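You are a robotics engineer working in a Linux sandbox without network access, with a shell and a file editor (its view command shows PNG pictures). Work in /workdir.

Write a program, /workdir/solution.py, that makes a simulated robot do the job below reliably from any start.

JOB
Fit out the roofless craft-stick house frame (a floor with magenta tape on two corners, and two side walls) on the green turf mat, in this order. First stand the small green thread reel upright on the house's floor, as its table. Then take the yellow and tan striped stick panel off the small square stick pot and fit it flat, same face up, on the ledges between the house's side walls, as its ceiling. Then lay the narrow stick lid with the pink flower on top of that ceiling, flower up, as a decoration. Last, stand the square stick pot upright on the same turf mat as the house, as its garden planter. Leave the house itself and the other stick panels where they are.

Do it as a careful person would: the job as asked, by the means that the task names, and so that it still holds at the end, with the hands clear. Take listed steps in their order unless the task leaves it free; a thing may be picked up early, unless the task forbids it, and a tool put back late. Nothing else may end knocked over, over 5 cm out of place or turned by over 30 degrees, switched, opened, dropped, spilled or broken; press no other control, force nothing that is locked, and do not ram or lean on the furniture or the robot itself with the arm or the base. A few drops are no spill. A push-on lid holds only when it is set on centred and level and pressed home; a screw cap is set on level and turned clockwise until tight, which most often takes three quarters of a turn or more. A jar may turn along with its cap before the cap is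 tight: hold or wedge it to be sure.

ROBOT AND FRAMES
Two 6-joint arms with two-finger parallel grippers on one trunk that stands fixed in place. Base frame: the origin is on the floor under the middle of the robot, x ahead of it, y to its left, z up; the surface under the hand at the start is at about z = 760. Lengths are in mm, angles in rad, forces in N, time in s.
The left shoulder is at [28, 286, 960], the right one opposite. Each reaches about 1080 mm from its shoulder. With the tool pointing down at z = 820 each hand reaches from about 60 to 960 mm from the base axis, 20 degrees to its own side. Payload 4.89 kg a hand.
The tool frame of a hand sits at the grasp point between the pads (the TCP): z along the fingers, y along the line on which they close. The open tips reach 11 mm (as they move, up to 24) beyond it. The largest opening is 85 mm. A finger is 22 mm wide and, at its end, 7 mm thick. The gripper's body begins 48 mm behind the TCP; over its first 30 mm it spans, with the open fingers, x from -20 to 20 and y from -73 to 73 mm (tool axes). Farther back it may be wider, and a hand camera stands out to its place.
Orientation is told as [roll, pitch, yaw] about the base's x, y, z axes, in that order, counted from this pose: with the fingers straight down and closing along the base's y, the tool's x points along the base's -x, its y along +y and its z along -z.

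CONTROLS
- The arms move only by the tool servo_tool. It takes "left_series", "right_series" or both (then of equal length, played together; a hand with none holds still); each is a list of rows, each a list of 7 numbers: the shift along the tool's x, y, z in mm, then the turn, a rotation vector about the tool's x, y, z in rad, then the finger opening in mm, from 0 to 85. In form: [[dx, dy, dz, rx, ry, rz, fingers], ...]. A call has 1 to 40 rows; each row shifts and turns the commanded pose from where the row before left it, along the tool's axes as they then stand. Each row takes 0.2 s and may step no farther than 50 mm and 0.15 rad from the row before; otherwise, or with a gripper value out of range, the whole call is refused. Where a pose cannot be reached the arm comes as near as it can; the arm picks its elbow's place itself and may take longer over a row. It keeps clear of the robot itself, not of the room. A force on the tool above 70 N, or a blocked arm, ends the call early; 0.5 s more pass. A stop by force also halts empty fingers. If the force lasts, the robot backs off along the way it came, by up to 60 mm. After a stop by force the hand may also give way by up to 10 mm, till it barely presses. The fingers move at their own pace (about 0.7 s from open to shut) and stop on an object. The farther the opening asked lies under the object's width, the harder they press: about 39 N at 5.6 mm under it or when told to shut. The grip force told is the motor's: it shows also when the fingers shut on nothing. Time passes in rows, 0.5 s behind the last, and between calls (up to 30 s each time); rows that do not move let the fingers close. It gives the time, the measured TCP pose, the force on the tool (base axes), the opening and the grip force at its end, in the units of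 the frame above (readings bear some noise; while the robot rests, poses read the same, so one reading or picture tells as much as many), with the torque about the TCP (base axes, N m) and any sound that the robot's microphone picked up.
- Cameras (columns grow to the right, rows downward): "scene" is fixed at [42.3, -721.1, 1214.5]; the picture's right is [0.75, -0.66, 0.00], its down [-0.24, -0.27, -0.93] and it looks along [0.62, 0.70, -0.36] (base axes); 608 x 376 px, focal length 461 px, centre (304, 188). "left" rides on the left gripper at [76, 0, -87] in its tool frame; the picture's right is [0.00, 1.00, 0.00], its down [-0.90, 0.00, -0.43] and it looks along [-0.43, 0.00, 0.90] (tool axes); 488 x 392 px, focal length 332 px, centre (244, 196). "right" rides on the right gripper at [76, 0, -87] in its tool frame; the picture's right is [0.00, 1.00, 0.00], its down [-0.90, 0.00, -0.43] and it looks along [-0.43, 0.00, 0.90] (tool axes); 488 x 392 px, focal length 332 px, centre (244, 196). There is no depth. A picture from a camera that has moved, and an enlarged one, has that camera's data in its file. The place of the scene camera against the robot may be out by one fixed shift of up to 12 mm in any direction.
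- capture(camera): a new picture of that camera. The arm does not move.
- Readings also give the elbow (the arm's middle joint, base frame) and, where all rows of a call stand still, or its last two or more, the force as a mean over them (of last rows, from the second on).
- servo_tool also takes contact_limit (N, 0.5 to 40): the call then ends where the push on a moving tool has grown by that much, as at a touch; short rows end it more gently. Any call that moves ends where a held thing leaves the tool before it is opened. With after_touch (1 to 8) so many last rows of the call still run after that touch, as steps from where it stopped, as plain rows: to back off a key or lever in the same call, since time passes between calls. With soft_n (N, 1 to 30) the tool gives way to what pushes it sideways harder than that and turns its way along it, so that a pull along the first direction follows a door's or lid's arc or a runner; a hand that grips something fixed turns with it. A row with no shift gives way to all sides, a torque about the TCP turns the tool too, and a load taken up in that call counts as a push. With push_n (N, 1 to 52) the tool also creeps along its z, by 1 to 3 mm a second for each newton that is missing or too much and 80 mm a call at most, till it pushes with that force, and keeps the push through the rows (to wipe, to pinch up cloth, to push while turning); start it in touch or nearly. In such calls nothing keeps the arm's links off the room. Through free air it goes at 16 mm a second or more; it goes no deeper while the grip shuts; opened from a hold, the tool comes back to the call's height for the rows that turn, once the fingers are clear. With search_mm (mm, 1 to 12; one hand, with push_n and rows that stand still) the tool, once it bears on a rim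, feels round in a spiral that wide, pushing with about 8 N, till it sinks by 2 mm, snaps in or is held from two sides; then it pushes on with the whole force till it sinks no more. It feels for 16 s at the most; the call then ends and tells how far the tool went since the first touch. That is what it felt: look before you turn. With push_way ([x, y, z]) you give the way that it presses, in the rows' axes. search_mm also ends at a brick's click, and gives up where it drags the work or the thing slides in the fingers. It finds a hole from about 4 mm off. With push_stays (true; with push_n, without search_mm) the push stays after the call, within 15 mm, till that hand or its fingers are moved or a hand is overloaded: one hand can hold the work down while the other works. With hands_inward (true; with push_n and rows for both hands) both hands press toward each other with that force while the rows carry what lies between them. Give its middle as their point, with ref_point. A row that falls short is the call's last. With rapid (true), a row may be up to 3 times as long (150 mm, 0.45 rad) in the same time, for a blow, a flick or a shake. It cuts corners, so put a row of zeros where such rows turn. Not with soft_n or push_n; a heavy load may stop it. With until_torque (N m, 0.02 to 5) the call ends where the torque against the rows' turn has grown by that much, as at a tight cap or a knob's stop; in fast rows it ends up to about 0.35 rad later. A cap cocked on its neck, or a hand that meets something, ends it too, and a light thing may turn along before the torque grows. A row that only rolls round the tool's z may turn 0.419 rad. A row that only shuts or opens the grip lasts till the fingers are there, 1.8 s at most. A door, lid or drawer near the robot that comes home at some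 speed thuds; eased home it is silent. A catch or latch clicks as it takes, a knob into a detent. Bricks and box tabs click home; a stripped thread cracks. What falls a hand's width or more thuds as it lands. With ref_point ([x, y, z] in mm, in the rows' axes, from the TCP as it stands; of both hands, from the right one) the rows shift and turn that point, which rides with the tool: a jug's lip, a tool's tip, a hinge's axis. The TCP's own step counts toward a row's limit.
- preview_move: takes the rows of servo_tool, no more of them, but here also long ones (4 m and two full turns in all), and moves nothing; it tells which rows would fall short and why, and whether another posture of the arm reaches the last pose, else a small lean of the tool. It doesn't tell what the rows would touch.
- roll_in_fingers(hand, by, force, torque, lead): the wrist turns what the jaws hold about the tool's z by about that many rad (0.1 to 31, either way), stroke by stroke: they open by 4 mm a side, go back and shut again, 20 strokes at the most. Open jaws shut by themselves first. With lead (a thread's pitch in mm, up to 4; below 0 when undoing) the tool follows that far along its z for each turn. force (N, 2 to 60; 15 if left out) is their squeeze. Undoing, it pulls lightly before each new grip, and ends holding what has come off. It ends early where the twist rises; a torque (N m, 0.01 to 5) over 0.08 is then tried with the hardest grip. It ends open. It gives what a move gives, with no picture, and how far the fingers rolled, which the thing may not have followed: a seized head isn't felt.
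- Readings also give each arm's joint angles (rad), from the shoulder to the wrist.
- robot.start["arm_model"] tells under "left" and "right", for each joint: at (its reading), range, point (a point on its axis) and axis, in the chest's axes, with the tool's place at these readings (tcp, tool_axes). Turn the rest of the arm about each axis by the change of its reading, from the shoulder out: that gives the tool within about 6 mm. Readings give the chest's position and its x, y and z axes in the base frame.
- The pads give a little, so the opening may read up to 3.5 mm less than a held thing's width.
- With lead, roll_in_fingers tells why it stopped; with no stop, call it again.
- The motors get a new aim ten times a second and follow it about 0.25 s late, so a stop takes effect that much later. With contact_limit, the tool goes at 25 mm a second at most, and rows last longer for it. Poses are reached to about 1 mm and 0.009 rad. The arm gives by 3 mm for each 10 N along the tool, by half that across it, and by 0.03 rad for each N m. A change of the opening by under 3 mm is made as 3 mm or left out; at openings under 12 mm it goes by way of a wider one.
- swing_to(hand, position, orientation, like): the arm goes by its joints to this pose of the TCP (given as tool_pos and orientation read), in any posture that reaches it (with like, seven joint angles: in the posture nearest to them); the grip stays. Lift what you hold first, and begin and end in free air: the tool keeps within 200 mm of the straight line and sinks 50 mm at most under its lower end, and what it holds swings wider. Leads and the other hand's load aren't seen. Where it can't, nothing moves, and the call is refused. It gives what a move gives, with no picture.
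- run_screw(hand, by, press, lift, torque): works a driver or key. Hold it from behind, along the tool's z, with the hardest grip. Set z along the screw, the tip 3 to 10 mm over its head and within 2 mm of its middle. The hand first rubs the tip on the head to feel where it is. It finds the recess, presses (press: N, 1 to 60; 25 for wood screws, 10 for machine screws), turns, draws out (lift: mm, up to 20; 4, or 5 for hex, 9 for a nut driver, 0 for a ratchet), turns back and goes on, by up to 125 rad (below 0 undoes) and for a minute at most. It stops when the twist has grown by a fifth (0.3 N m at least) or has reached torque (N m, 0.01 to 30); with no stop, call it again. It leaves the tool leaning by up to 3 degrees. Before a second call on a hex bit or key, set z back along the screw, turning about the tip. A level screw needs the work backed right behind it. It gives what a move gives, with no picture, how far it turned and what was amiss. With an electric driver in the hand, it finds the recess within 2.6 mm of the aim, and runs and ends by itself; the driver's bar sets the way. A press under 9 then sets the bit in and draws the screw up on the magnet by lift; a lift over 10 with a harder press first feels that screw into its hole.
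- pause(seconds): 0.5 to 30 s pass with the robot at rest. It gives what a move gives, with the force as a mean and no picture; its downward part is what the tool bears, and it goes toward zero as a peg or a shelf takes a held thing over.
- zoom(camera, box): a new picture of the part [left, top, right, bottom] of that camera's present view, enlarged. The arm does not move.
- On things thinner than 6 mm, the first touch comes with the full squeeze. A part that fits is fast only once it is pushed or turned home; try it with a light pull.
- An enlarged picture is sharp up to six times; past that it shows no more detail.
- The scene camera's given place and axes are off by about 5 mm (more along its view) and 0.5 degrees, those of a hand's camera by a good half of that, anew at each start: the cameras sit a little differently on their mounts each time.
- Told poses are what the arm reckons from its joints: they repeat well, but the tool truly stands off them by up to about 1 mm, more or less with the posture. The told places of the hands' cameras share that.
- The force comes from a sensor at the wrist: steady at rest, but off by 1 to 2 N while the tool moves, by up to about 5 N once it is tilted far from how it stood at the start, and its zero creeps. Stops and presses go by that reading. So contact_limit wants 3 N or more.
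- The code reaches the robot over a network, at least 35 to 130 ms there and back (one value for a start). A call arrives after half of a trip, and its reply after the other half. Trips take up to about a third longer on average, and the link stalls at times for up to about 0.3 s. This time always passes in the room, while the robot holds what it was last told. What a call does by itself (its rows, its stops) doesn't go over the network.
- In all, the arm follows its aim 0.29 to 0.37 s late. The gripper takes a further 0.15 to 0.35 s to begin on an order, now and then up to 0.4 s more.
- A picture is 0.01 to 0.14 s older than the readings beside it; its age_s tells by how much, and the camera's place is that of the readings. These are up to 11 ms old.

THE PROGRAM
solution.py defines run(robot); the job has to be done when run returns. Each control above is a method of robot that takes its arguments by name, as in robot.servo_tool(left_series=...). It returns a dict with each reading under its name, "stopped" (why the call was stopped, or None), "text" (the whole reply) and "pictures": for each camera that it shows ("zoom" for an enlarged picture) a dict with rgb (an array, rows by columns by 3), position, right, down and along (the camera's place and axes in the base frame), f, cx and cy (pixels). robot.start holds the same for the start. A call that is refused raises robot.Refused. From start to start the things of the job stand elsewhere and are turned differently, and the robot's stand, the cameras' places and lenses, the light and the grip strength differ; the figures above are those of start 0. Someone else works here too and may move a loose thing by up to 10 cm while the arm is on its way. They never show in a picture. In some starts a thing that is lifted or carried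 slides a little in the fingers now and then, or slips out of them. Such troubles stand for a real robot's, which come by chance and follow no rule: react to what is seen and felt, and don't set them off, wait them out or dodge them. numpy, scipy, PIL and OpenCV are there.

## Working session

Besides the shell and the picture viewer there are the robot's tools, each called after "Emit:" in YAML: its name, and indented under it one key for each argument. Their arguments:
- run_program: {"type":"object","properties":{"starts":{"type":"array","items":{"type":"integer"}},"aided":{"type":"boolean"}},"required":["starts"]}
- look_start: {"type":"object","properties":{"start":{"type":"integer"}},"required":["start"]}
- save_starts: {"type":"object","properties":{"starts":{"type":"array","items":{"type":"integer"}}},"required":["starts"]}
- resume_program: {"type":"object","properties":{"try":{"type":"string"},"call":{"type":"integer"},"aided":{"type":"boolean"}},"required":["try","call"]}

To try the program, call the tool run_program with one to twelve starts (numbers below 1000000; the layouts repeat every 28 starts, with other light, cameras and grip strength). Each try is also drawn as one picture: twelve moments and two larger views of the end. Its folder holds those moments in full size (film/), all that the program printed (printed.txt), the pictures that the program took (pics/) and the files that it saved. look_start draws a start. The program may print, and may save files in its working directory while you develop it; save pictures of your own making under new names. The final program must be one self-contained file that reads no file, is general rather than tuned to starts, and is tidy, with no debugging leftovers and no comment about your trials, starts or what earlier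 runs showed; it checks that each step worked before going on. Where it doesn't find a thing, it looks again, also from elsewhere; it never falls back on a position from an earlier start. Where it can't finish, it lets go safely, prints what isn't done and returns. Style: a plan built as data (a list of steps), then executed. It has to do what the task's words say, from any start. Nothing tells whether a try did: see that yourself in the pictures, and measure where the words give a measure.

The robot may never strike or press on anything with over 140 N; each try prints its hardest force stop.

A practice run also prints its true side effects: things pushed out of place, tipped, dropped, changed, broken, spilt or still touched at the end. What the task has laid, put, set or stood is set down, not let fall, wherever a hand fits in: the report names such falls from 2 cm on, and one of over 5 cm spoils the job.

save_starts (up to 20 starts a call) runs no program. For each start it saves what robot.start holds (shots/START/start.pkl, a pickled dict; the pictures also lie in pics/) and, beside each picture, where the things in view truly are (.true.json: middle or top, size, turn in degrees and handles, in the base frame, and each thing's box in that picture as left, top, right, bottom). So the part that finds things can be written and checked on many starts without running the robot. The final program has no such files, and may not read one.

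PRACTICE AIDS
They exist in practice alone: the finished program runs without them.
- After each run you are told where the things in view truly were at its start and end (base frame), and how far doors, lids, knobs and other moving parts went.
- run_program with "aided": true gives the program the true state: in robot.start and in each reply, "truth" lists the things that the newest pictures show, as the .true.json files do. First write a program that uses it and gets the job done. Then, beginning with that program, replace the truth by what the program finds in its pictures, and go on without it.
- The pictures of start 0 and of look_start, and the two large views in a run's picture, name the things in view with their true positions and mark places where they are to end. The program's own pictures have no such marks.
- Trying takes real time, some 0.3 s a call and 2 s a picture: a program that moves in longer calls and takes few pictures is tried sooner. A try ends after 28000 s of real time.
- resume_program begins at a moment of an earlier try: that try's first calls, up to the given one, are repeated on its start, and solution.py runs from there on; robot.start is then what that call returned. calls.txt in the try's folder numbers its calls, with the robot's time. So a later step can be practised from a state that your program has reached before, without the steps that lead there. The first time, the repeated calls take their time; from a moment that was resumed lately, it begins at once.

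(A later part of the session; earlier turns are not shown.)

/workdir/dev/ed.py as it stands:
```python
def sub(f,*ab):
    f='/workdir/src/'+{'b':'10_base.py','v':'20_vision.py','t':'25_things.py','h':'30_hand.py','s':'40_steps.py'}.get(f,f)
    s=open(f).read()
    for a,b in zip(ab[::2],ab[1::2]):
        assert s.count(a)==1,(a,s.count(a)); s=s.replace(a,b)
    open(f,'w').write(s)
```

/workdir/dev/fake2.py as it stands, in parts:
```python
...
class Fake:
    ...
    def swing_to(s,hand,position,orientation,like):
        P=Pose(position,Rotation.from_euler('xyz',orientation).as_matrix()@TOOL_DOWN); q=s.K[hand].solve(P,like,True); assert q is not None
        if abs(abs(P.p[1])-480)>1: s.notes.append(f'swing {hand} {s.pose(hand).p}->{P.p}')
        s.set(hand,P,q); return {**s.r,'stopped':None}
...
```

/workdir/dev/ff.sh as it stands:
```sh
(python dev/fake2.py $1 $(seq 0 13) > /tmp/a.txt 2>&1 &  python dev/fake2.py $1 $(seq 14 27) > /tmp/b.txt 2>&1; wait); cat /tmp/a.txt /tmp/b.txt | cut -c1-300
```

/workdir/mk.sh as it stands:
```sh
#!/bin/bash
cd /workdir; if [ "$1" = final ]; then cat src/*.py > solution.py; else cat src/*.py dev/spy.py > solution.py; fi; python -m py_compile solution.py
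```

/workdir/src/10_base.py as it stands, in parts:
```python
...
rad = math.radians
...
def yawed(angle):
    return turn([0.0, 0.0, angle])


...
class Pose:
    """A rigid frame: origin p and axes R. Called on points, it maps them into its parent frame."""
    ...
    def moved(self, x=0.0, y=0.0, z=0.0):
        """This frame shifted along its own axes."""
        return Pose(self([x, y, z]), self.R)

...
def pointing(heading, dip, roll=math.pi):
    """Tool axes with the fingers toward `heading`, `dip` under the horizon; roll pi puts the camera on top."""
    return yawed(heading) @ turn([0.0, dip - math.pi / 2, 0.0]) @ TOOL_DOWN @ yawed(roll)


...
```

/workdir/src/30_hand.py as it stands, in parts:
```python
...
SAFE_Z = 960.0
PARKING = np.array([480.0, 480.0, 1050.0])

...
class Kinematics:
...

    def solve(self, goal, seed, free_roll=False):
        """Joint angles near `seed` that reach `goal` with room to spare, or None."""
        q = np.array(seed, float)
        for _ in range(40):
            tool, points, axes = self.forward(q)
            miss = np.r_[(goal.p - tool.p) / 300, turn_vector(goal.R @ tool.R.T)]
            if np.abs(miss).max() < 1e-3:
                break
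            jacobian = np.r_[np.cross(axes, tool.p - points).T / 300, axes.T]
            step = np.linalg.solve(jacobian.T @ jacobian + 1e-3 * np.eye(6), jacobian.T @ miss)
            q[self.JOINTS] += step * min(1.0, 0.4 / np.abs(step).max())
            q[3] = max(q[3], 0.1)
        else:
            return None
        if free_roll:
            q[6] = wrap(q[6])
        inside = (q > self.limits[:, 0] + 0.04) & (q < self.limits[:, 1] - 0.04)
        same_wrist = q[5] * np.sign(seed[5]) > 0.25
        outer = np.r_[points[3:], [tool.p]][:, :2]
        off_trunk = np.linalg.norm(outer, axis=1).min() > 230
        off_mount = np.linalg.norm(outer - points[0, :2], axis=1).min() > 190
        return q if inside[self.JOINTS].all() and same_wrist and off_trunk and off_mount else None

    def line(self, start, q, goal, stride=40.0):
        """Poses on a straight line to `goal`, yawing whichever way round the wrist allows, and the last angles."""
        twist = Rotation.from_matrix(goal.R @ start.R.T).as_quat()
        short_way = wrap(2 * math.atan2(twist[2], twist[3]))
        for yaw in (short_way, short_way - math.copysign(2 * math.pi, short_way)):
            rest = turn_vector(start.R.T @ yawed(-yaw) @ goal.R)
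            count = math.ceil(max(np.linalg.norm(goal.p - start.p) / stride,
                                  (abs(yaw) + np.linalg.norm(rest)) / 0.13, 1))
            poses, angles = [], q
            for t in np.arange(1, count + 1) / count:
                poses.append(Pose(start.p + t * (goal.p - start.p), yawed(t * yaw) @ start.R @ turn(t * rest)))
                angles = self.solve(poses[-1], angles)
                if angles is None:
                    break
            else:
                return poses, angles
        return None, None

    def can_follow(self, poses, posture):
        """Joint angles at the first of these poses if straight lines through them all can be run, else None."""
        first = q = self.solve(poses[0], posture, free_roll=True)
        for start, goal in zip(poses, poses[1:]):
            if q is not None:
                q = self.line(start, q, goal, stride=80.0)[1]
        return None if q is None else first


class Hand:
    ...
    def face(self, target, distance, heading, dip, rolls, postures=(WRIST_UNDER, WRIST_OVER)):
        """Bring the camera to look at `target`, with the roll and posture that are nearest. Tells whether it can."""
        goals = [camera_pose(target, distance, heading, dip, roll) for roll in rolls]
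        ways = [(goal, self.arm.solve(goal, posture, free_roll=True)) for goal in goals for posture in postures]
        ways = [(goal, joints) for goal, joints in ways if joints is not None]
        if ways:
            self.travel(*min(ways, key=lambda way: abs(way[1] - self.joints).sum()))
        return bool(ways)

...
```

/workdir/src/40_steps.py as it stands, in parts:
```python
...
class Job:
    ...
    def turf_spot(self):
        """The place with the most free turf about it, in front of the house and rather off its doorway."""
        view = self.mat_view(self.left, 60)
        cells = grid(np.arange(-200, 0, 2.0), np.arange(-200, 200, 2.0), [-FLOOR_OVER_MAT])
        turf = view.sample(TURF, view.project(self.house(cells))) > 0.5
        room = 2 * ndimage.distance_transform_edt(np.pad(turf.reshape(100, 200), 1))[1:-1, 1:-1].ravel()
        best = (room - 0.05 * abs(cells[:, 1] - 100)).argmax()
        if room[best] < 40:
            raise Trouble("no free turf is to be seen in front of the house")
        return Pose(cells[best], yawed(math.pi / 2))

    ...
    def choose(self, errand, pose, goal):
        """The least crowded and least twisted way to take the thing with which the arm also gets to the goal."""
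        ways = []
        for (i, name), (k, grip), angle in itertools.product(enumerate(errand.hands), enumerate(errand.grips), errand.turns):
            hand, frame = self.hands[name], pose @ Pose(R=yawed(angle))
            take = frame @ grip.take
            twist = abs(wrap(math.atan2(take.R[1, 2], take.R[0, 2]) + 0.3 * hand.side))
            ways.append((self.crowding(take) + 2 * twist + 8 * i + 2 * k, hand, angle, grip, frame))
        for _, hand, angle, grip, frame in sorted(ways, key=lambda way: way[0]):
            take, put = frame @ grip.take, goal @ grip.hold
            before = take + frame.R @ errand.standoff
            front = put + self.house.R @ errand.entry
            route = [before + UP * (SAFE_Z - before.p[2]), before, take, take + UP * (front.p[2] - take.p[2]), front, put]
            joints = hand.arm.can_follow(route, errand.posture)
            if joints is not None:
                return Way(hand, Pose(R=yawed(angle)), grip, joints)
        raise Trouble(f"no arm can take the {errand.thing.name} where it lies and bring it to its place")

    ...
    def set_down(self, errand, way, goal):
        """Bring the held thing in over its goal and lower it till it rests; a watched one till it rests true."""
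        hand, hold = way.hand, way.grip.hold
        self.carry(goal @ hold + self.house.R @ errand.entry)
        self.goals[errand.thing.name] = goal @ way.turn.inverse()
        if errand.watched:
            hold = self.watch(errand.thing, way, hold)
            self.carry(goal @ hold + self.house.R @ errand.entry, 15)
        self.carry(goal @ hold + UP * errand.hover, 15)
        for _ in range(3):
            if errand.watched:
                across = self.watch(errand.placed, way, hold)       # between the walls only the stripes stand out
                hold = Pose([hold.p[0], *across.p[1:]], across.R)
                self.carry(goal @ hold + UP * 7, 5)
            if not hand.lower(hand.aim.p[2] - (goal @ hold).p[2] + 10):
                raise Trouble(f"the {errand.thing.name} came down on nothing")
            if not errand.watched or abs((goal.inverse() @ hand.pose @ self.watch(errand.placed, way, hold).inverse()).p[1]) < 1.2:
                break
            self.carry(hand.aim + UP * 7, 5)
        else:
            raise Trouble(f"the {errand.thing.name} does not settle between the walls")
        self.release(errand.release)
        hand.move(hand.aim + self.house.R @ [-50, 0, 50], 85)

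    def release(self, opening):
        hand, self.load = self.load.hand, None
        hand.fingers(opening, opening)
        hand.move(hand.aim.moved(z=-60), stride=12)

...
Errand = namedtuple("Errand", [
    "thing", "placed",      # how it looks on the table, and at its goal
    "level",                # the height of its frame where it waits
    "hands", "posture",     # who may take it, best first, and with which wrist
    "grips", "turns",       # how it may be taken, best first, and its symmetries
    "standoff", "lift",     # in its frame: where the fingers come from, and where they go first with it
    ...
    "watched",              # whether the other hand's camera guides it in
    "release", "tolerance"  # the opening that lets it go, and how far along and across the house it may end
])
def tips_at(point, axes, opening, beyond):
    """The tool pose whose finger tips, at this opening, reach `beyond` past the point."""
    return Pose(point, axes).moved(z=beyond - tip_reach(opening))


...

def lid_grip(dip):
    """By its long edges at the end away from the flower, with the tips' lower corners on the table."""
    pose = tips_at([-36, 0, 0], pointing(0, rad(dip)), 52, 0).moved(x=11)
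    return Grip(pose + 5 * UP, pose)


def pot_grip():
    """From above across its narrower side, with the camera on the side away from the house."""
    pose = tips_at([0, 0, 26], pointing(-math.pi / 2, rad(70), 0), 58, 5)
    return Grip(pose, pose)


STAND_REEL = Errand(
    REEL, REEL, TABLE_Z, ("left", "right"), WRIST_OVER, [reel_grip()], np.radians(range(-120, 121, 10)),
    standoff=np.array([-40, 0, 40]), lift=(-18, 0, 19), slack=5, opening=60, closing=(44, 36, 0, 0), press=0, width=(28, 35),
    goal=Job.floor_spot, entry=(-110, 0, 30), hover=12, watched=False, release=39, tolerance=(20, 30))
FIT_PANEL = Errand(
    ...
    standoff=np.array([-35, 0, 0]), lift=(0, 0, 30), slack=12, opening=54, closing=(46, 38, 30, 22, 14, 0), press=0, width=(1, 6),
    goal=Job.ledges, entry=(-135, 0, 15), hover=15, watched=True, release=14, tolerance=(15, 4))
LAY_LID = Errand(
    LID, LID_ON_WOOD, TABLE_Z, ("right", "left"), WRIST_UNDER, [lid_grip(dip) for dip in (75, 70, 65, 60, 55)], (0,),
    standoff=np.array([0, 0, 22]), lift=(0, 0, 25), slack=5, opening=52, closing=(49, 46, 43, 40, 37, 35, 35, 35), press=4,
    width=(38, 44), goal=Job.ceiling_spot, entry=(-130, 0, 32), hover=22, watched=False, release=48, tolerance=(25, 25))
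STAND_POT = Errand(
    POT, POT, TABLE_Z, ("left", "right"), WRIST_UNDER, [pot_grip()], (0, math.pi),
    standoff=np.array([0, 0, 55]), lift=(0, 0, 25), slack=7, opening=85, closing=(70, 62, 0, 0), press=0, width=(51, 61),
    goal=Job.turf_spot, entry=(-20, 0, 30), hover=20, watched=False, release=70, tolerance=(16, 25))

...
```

```bash
cd /workdir && for s in 1 2; do bash dev/ff.sh $s | grep -E "\[|\||Error" ; done
```

```text
0 540 re:l-20 re:l-10 pa:l0 li:r125/0 li:r125/0 po:l0 po:l0  | cap/reel 6 [ 534. -190.  783.] | pen/pot 7 [620. 179. 800.]
3 535 re:l-50 re:l-50 pa:l0 li:r-136/0 li:r-136/0 po:l0 po:l0  | cap/reel 5 [643. -26. 791.]
4 553 re:l0 re:l-40 swing left [392. 259. 960.]->[408. 350. 960.] pa:l0 li:r156/0 li:r156/0 po:l0 po:l180 
6 531 re:l-40 re:l-90 swing left [304. 100. 960.]->[388. 148. 960.] pa:l0 li:r-50/0 li:r-50/0 po:l0 po:l0 
9 547 re:l-40 re:l20 swing left [ 422.  236. 1005.]->[ 389. -119.  960.] pa:l0 li:r137/0 li:r137/0 po:l0 po:l0 
10 577 re:l-20 re:l-20 pa:l0 li:r-119/2 li:r-119/2 po:l0 po:l0  | pen/pot 6 [725. 224. 800.]
23 560 re:r0 re:r10 pa:l0 li:r129/1 li:r129/1 po:l0 po:l0  | mat/pot 8 [714. 149. 811.]
25 543 re:l-20 re:l-20 pa:l0 li:r57/0 li:r57/0 po:l0 po:l0  | pen/pot 8 [619. 296. 800.]
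1 572 re:l-20 re:l20 pa:l0 li:r21/0 li:l21/0 po:l0 po:l180  | arms/lid -13 [ 374. -373.  987.]
4 531 re:l0 re:l-60 swing left [392. 259. 960.]->[345. 253. 960.] pa:l0 li:r156/0 li:r156/0 po:l0 po:l0 
6 550 re:l-40 re:l-50 swing left [304. 100. 960.]->[361. 149. 960.] pa:l0 li:r-50/0 li:r-50/0 po:l0 po:l180  | mat/pot -0 [622. 111. 822.]
7 560 re:l0 re:l-40 swing left [ 358. -101.  960.]->[344.   3. 960.] pa:l0 li:r22/0 li:r22/0 po:l0 po:l0 
8 552 re:l-20 re:l20 pa:l0 li:r31/0 li:r31/0 po:l0 po:l0  | mat/pot -7 [639. 206. 800.] | pen/pot -6 [639. 206. 800.]
9 570 re:l-40 re:l10 swing left [ 422.  236. 1005.]->[ 357. -103.  960.] pa:l0 li:r137/0 li:r137/0 po:l0 po:l180 
11 576 re:l-20 re:l-20 pa:l0 li:r165/2 li:r165/2 po:l0 po:l0  | mat/pot -6 [727. 205. 800.] | pen/pot 1 [727. 205. 800.]
12 578 re:r30 re:r-20 pa:l0 li:r42/1 li:r42/1 po:l0 po:l0  | lid/reel 5 [ 600. -227.  791.]
13 553 re:l-20 re:l-20 pa:l0 li:r38/0 li:l38/0 po:l0 po:l0  | arms/lid -18 [ 405. -356.  987.]
18 554 re:l-20 re:l-30 pa:l0 li:r-99/0 li:r-99/0 po:l0 po:l180  | mat/pot 1 [669.  97. 800.]
20 542 re:l-20 re:l-30 pa:l0 li:r118/0 li:r118/0 po:l0 po:l0  | mat/pot 7 [656. 169. 800.]
27 541 re:l-30 re:l-20 pa:l0 li:r138/0 li:r138/0 po:l0 po:l0  | mat/pot 3 [692. 225. 800.] | pen/pot -5 [692. 225. 800.]
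```

```bash
cd /workdir && python - <<'E'
exec(open('/workdir/dev/ed.py').read())
sub('h',"def solve(self, goal, seed, free_roll=False):","def solve(self, goal, seed, free_roll=False, spare=0.04):",
'"""Joint angles near `seed` that reach `goal` with room to spare, or None."""','"""Joint angles near `seed` that reach `goal` and stay `spare` inside their limits, or None."""',
"self.limits[:, 0] + 0.04) & (q < self.limits[:, 1] - 0.04)","self.limits[:, 0] + spare) & (q < self.limits[:, 1] - spare)",
"same_wrist = q[5] * np.sign(seed[5]) > 0.25","same_wrist = q[5] * np.sign(seed[5]) > 0.2 + spare",
".min() > 230",".min() > 220 + 200 * spare",".min() > 190",".min() > 180 + 200 * spare",
"def line(self, start, q, goal, stride=40.0):","def line(self, start, q, goal, stride=40.0, spare=0.04):",
"self.solve(poses[-1], angles)","self.solve(poses[-1], angles, spare=spare)",
"self.solve(poses[0], posture, free_roll=True)","self.solve(poses[0], posture, free_roll=True, spare=0.1)",
"stride=80.0)[1]","stride=80.0, spare=0.1)[1]",
"self.arm.solve(goal, posture, free_roll=True))","self.arm.solve(goal, posture, free_roll=True, spare=0.1))",
"PARKING = np.array([480.0, 480.0, 1050.0])","PARKING = np.array([500.0, 540.0, 1080.0])")
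sub('s','''def lid_grip(dip):''','''def lid_grip(dip, roll):''',
"pose = tips_at([-36, 0, 0], pointing(0, rad(dip)), 52, 0).moved(x=11)","pose = tips_at([-36, 0, 0], pointing(0, rad(dip), rad(roll)), 52, 0).moved(x=11 if roll else -11)",
"[lid_grip(dip) for dip in (75, 70, 65, 60, 55)]","LID_GRIPS",
"STAND_REEL = Errand(","LID_GRIPS = [lid_grip(*how) for how in ((75, 180), (70, 180), (65, 180), (75, 0), (65, 0), (60, 180), (55, 180))]\nSTAND_REEL = Errand(",
"8 * i + 2 * k","20 * i + 2 * k",
"From above across its narrower side, with","From above across either pair of its sides, with",
"pointing(-math.pi / 2, rad(70), 0), 58, 5)","pointing(0, rad(70), 0), 62, 5)",
"[pot_grip()], (0, math.pi),","[pot_grip()], np.radians([7, -90, 90, 187]),",
"closing=(70, 62, 0, 0), press=0, width=(51, 61)","closing=(78, 70, 62, 0, 0), press=0, width=(51, 72)",
"Pose(cells[best], yawed(math.pi / 2))","Pose(cells[best])",
" release=39,",""," release=14,",""," release=48,",""," release=70,","",
'''    "release", "tolerance"  # the opening that lets it go, and how far along and across the house it may end''','''    "tolerance",            # how far along and across the house it may end from its goal''',
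"self.release(errand.release)","self.release(hand.width + 11)")
E
sed -i "s/abs(abs(P.p\[1\])-480)/abs(abs(P.p[1])-540)/" dev/fake2.py; bash dev/ff.sh 0 | cut -c1-100 | pr -2 -t -w 160; for s in 2 3; do bash dev/ff.sh $s | grep -E "\[|\||Error" ; done
```

```text
0 494 re:l-20 pa:l0 li:r125/0 po:l7						14 491 re:l-10 pa:l0 li:r-168/0 po:l7
1 503 re:l-20 pa:l0 li:r21/0 po:l7						15 482 re:l-20 pa:l0 li:r-78/0 po:l7
2 528 re:l-20 pa:l0 li:r-166/2 po:l7						16 499 re:l-20 pa:l0 li:r81/0 po:l7
3 486 re:l-50 pa:l0 li:r-136/0 po:l7						17 484 re:l-20 pa:l0 li:r-49/5 po:l7
4 486 re:l-40 pa:l0 li:r156/0 po:l7						18 488 re:l-20 pa:l0 li:r-99/0 po:l7
5 536 re:l-20 pa:l0 li:r86/2 po:l7						19 484 re:l-20 pa:l0 li:r-47/0 po:l7
6 482 re:l-60 pa:l0 li:r-50/0 po:l7						20 492 re:l-20 pa:l0 li:r118/0 po:l7
7 512 re:l0 pa:l0 li:r22/0 po:l7						21 480 re:l0 pa:l0 li:r-54/0 po:l7
8 502 re:l-20 pa:l0 li:r31/0 po:l7						22 494 re:l-20 pa:l0 li:r91/0 po:l7
9 493 re:l-40 pa:l0 li:r137/0 po:l7						23 516 re:r0 pa:l0 li:r129/1 po:l7
10 529 re:l-20 pa:l0 li:r-119/2 po:l7						24 495 re:l-70 pa:l0 li:r174/0 po:l7
11 528 re:l-20 pa:l0 li:r165/2 po:l7						25 499 re:l-20 pa:l0 li:r57/0 po:l7
12 529 re:r30 pa:l0 li:r42/1 po:l7  | cap/reel 6 [ 650. -192.  783.]		26 491 re:l-20 pa:l0 li:r-128/0 po:l7
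13 507 re:l-20 pa:l0 li:r38/0 po:l7						27 493 re:l-30 pa:l0 li:r138/0 po:l7
4 558 re:l-40 re:r10 swing right [ 500. -540. 1080.]->[319. 197. 960.] pa:l0 li:r156/0 li:r156/0 po:l7 po:l-90 
6 536 re:l-60 re:l-50 pa:l0 li:r-50/0 li:r-50/0 po:l7 po:l90  | mat/pot -0 [622. 111. 821.]
7 551 re:l0 re:l-40 swing left [ 358. -101.  960.]->[344.   3. 960.] pa:l0 li:r22/0 li:r22/0 po:l7 po:l7 
9 556 re:l-40 re:l10 swing left [ 432.  266. 1020.]->[ 357. -103.  960.] pa:l0 li:r137/0 li:r137/0 po:l7 po:l90 
11 608 re:l-20 re:l-20 pa:l0 li:r165/2 li:r165/2 po:l7 po:l-173  | mat/pot -0 [732. 201. 799.] | basket/pot -6 [732. 201. 799.]
12 593 re:r30 re:r-20 pa:l0 li:r42/1 li:r42/1 po:l7 po:l-90  | lid/reel 5 [ 600. -227.  791.]
18 563 re:l-20 re:l-30 pa:l0 li:r-99/0 li:r-99/0 po:l7 po:l-173  | mat/pot -0 [673. 103. 799.]
20 572 re:l-20 re:l-30 pa:l0 li:r118/0 li:r118/0 po:l7 po:l-173  | mat/pot -0 [660. 164. 799.]
22 575 re:l-20 re:l-10 pa:l0 li:r91/0 li:r91/0 po:l7 po:l-173  | mat/pot -0 [660. 183. 799.]
2 587 re:l-20 re:l-20 pa:l0 li:r-166/2 li:r-166/2 po:l7 po:l-90  | pen/pot -3 [721. 257. 799.]
6 521 re:l-60 re:l-70 pa:l0 li:r-50/0 li:r-50/0 po:l7 po:l7  | pot/lid 6 [492.  96. 786.]
11 585 re:l-20 re:l-20 pa:l0 li:r165/2 li:r165/2 po:l7 po:l-90  | pen/pot 1 [703. 261. 799.]
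12 572 re:r30 re:r-10 pa:l0 li:r42/1 li:r42/1 po:l7 po:l7  | lid/reel 7 [ 596. -227.  783.]
14 570 re:l-10 re:l-40 pa:l0 li:r-168/0 li:r-168/0 po:l7 po:l-173  | mat/pot -0 [682. 186. 799.]
25 558 re:l-20 re:l-60 swing left [364. 138. 960.]->[320. 157. 960.] pa:l0 li:r57/0 li:r57/0 po:l7 po:l-90 
27 555 re:l-30 re:l10 swing left [ 442.  296. 1020.]->[363. -44. 960.] pa:l0 li:r138/0 li:r138/0 po:l7 po:l90 
```

```bash
cd /workdir && ./mk.sh && wc -l src/*.py solution.py && cat src/10_base.py src/20_vision.py
```

```text
    85 src/10_base.py
   171 src/20_vision.py
   117 src/25_things.py
   257 src/30_hand.py
   377 src/40_steps.py
  1079 solution.py
  2086 total
"""Fit out the craft-stick house: reel on its floor, panel on its ledges, lid on the panel, pot on the mat."""
import itertools
import math
from collections import namedtuple
from contextlib import suppress

import cv2
import numpy as np
from scipy import ndimage, optimize
from scipy.spatial.transform import Rotation

rad = math.radians
UP = np.array([0.0, 0.0, 1.0])
TOOL_DOWN = np.diag([-1.0, 1.0, -1.0])


class Trouble(Exception):
    """A step did not go as it should; the message says how."""


# ---------------------------------------------------------------- geometry

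def turn(vector):
    return Rotation.from_rotvec(vector).as_matrix()


def turn_vector(matrix):
    return Rotation.from_matrix(matrix).as_rotvec()


def yawed(angle):
    return turn([0.0, 0.0, angle])


def wrap(angle, period=2 * math.pi):
    return (angle + period / 2) % period - period / 2


def squared_up(matrix):
    u, _, v = np.linalg.svd(matrix)
    return u @ v


class Pose:
    """A rigid frame: origin p and axes R. Called on points, it maps them into its parent frame."""

    def __init__(self, p=(0, 0, 0), R=np.eye(3)):
        self.p, self.R = np.array(p, float), np.array(R, float)

    def __call__(self, points):
        return np.asarray(points, float) @ self.R.T + self.p

    def __matmul__(self, other):
        return Pose(self(other.p), self.R @ other.R)

    def __add__(self, shift):
        return Pose(self.p + shift, self.R)

    def inverse(self):
        return Pose(-self.R.T @ self.p, self.R.T)

    def moved(self, x=0.0, y=0.0, z=0.0):
        """This frame shifted along its own axes."""
        return Pose(self([x, y, z]), self.R)

    @property
    def yaw(self):
        return math.atan2(self.R[1, 0], self.R[0, 0])

    @property
    def tilt(self):
        return math.acos(np.clip(self.R[2, 2], -1, 1))

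    def level(self):
        return Pose(self.p, yawed(self.yaw))


def pointing(heading, dip, roll=math.pi):
    """Tool axes with the fingers toward `heading`, `dip` under the horizon; roll pi puts the camera on top."""
    return yawed(heading) @ turn([0.0, dip - math.pi / 2, 0.0]) @ TOOL_DOWN @ yawed(roll)


def tip_reach(opening):
    """How far the finger tips stand beyond the TCP; they swing on 57.5 mm links."""
    return math.sqrt(57.5 ** 2 - (opening / 2 - 5.7) ** 2) - 33.0


# ---------------------------------------------------------------- pictures

LIGHT, WOOD, PALE, GREEN, PINK, MAGENTA, TURF, PAPER = range(8)


def ramp(value, low, high):
    return np.clip((value - low) / (high - low), 0, 1)


class View:
    """A picture with its camera's pose, split into maps that tell how much each pixel has of a colour."""

    def __init__(self, picture, camera, white, hiding=()):
        self.camera, self.f = camera, picture["f"]
        self.centre = np.array([picture["cx"], picture["cy"]]) - 0.5
        smooth = cv2.GaussianBlur(picture["rgb"].astype(np.float32), (0, 0), 0.7) / white
        light = smooth.mean(axis=2)
        r, g, b = smooth.transpose(2, 0, 1) / (3 * light + 0.1)
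        self.maps = np.array([
            ramp(light, 0.1, 1.0),
            ramp(r - b, 0.05, 0.14) * ramp(r - g, -0.05, -0.01) * ramp(g - b, 0.02, 0.06),
            ramp(b / (g + 1e-3), 0.42, 0.7),
            ramp(g - r, 0.04, 0.2) * ramp(b - r, -0.05, 0.0),
            ramp(r + b - 2 * g, 0.04, 0.18),
            ramp(r + b - 2 * g, -0.03, 0.6),
            ramp(g - r, -0.01, 0.03) * ramp(light, 0.65, 0.5) * ramp(g - b, 0.0, 0.03),
            ramp(np.maximum(abs(r - g), abs(b - g)), 0.09, 0.05) * ramp(light, 0.2, 0.3),
        ], np.float32)
        hidden = np.zeros(light.shape, np.uint8)
        for solid in hiding:
            cv2.fillConvexPoly(hidden, cv2.convexHull(self.project(solid).round().astype(np.int32)), 1)
        self.maps[:, hidden > 0] = np.nan

    def project(self, points):
        local = self.camera.inverse()(points)
        return self.centre + self.f * local[..., :2] / np.maximum(local[..., 2:], 1.0)

    def on_level(self, pixels, z):
        """Where the rays through these pixels meet the height z."""
        flat = (np.asarray(pixels, float) - self.centre) / self.f
        rays = np.concatenate([flat, np.ones_like(flat[..., :1])], axis=-1) @ self.camera.R.T
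        return self.camera.p + rays * (z - self.camera.p[2]) / np.minimum(rays[..., 2:], -1e-3)

    def pixel_size(self, point):
        return self.camera.inverse()(point)[2] / self.f

    def sample(self, colour, pixels):
        """How much of `colour` these pixels have; NaN where they are out of sight."""
        u, v = np.moveaxis(pixels, -1, 0)
        return ndimage.map_coordinates(self.maps, [np.broadcast_to(colour, u.shape), v, u], order=1, cval=np.nan)

    def patches(self, colour, threshold=0.5):
        """The centre and radius, in pixels, of the largest circle in each patch of this colour."""
        mask = cv2.morphologyEx((self.maps[colour] > threshold).astype(np.uint8), cv2.MORPH_CLOSE, np.ones((3, 3)))
        labels, count = ndimage.label(ndimage.binary_fill_holes(mask))
        depth = cv2.distanceTransform(np.pad(labels > 0, 1).astype(np.uint8), cv2.DIST_L2, 5)[1:-1, 1:-1]
        peaks = ndimage.maximum_position(depth, labels, range(1, count + 1)) if count else []
        return [(np.array(peak[::-1], float), depth[peak]) for peak in peaks]


class Edges:
    """Points on a thing's edges, each with the colour that ends there and the directions outward and along."""

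    def __init__(self, rows):
        self.rows = np.array(rows, float)
        self.colour = self.rows[:, 0]
        self.points, self.outward, self.along = self.rows[:, 1:4], self.rows[:, 4:7], self.rows[:, 7:]

    def __add__(self, other):
        return Edges(np.r_[self.rows, other.rows])

    def seen(self, view, pose):
        """The points' pixels, and for each the step in pixels that leads 1 mm out across the edge."""
        pixels = view.project(pose(self.points))
        normal = (view.project(pose(self.points + self.along)) - pixels)[:, ::-1] * [1, -1]
        side = np.sign((normal * (view.project(pose(self.points + self.outward)) - pixels)).sum(axis=1))
        return pixels, normal * (side / (np.linalg.norm(normal, axis=1) * view.pixel_size(pose.p) + 1e-9))[:, None]


def joined(parts):
    return sum(parts[1:], parts[0])


def edge(colour, start, end, outward, spacing=4.0):
    start, span = np.array(start, float), np.subtract(end, start)
    length = np.linalg.norm(span)
    count = max(1, round(length / spacing))
    return Edges([[colour, *(start + span * (k + 0.5) / count), *outward, *(span / length)] for k in range(count)])


def rim(colour, corners, z, spacing=4.0):
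    """Level edges from corner to corner, with the colour on their left."""
    sides = []
    for (x0, y0), (x1, y1) in zip(corners, corners[1:]):
        outward = np.array([y1 - y0, x0 - x1, 0]) / math.hypot(x1 - x0, y1 - y0)
        sides.append(edge(colour, (x0, y0, z), (x1, y1, z), outward, spacing))
    return joined(sides)


def circle(x, y, radius, count=24, start=0.0, span=2 * math.pi):
    return [(x + radius * math.cos(a), y + radius * math.sin(a)) for a in start + np.linspace(0, span, count + 1)]


def block(xs, ys, zs):
    return np.array([(x, y, z) for x in xs for y in ys for z in zs], float)


def agreement(view, edges, pose, gap=2.0, shifts=np.zeros(3)):
    """From 0 to 1, how well the picture shows these edges at `pose`, for each of the `shifts`."""
    pixels, step = view.project(pose(edges.points) + shifts[..., None, :]), gap * edges.seen(view, pose)[1]
    fall = view.sample(edges.colour, pixels - step) - view.sample(edges.colour, pixels + step)
    return np.nansum(fall, axis=-1) / np.maximum(np.isfinite(fall).sum(axis=-1), 0.6 * len(edges.rows))


def refine(view, edges, pose, free=(0, 1, 5), reaches=(4, 3, 2, 2)):
    """Move `pose` till its edges lie on the picture's. `free` picks from its shifts (0-2) and turns (3-5)."""
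    def nudged(values):
        change = np.zeros(6)
        change[list(free)] = values
        return pose @ Pose(change[:3], turn(change[3:] / 50))

    for reach in reaches:
        pixels, step = edges.seen(view, pose)
        offsets = np.linspace(-reach, reach, 21)
        fall = np.maximum(-np.diff(view.sample(edges.colour, pixels + offsets[:, None, None] * step), axis=0), 0)
        fall = np.where(np.isfinite(fall).all(axis=0), fall, 0)
        found = (offsets[1:] - reach / 20) @ fall ** 3 / ((fall ** 3).sum(axis=0) + 1e-12)
        weight = np.minimum(fall.sum(axis=0) / 0.5, 1)

        def misfit(values):
            moved = ((view.project(nudged(values)(edges.points)) - pixels) * step).sum(axis=1)
            return np.r_[weight * (moved * view.pixel_size(pose.p) ** 2 - found), 0.05 * values]

        pose = nudged(optimize.least_squares(misfit, np.zeros(len(free)), loss="cauchy", f_scale=reach / 4).x)
    return pose


def grid(*axes):
    return np.stack(np.meshgrid(*axes, indexing="ij"), axis=-1).reshape(-1, len(axes))


def finger_edges(opening):
    """The outline of the dark finger pads against something lighter, in the tool's frame."""
    tip, parts = tip_reach(opening), []
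    for side in (-1, 1):
        y = side * opening / 2
        parts += [edge(LIGHT, (-6, y, tip), (6, y, tip), (0, 0, -1), 1.5),
                  edge(LIGHT, (-11, y, tip - 7), (-11, y, tip - 25), (1, 0, 0), 2),
                  edge(LIGHT, (9.8, y + side, tip - 1.2), (9.8, y + 5 * side, tip - 1.2), (-1, 0, -1), 0.7)]
    return joined(parts)


def finger_solids(opening):
    """What the gripper hides from its own camera, in the tool's frame."""
    half, tip = opening / 2, tip_reach(opening)
    for side in (-1, 1):
        yield block((-12, 12), (side * (half - 1), side * (half + 9)), (tip + 1, tip - 38))
        yield np.r_[block((-14, 14), (side * half, side * (half + 14)), (tip - 14,)),
                    block((-14, 14), (side * half, side * (half + 28)), (tip - 40,)),
                    block((-20, 20), (side * half, side * 75), (-60,))]


def mount_from_fingers(view, opening):
    """How clearly the fingers show in a view given in the tool's frame, and where the camera then really sits."""
    edges, steps = finger_edges(opening), np.arange(-9, 9.1, 1.0)
    shifts = grid(steps, steps, 1.5 * steps[::2]) @ view.camera.R.T
    tool = Pose(shifts[agreement(view, edges, Pose(), 1.5, shifts).argmax()])
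    tool = refine(view, edges, tool, (0, 1, 2, 5), (2, 1.5, 1.5, 1.5))
    return agreement(view, edges, tool), tool.inverse() @ view.camera
```

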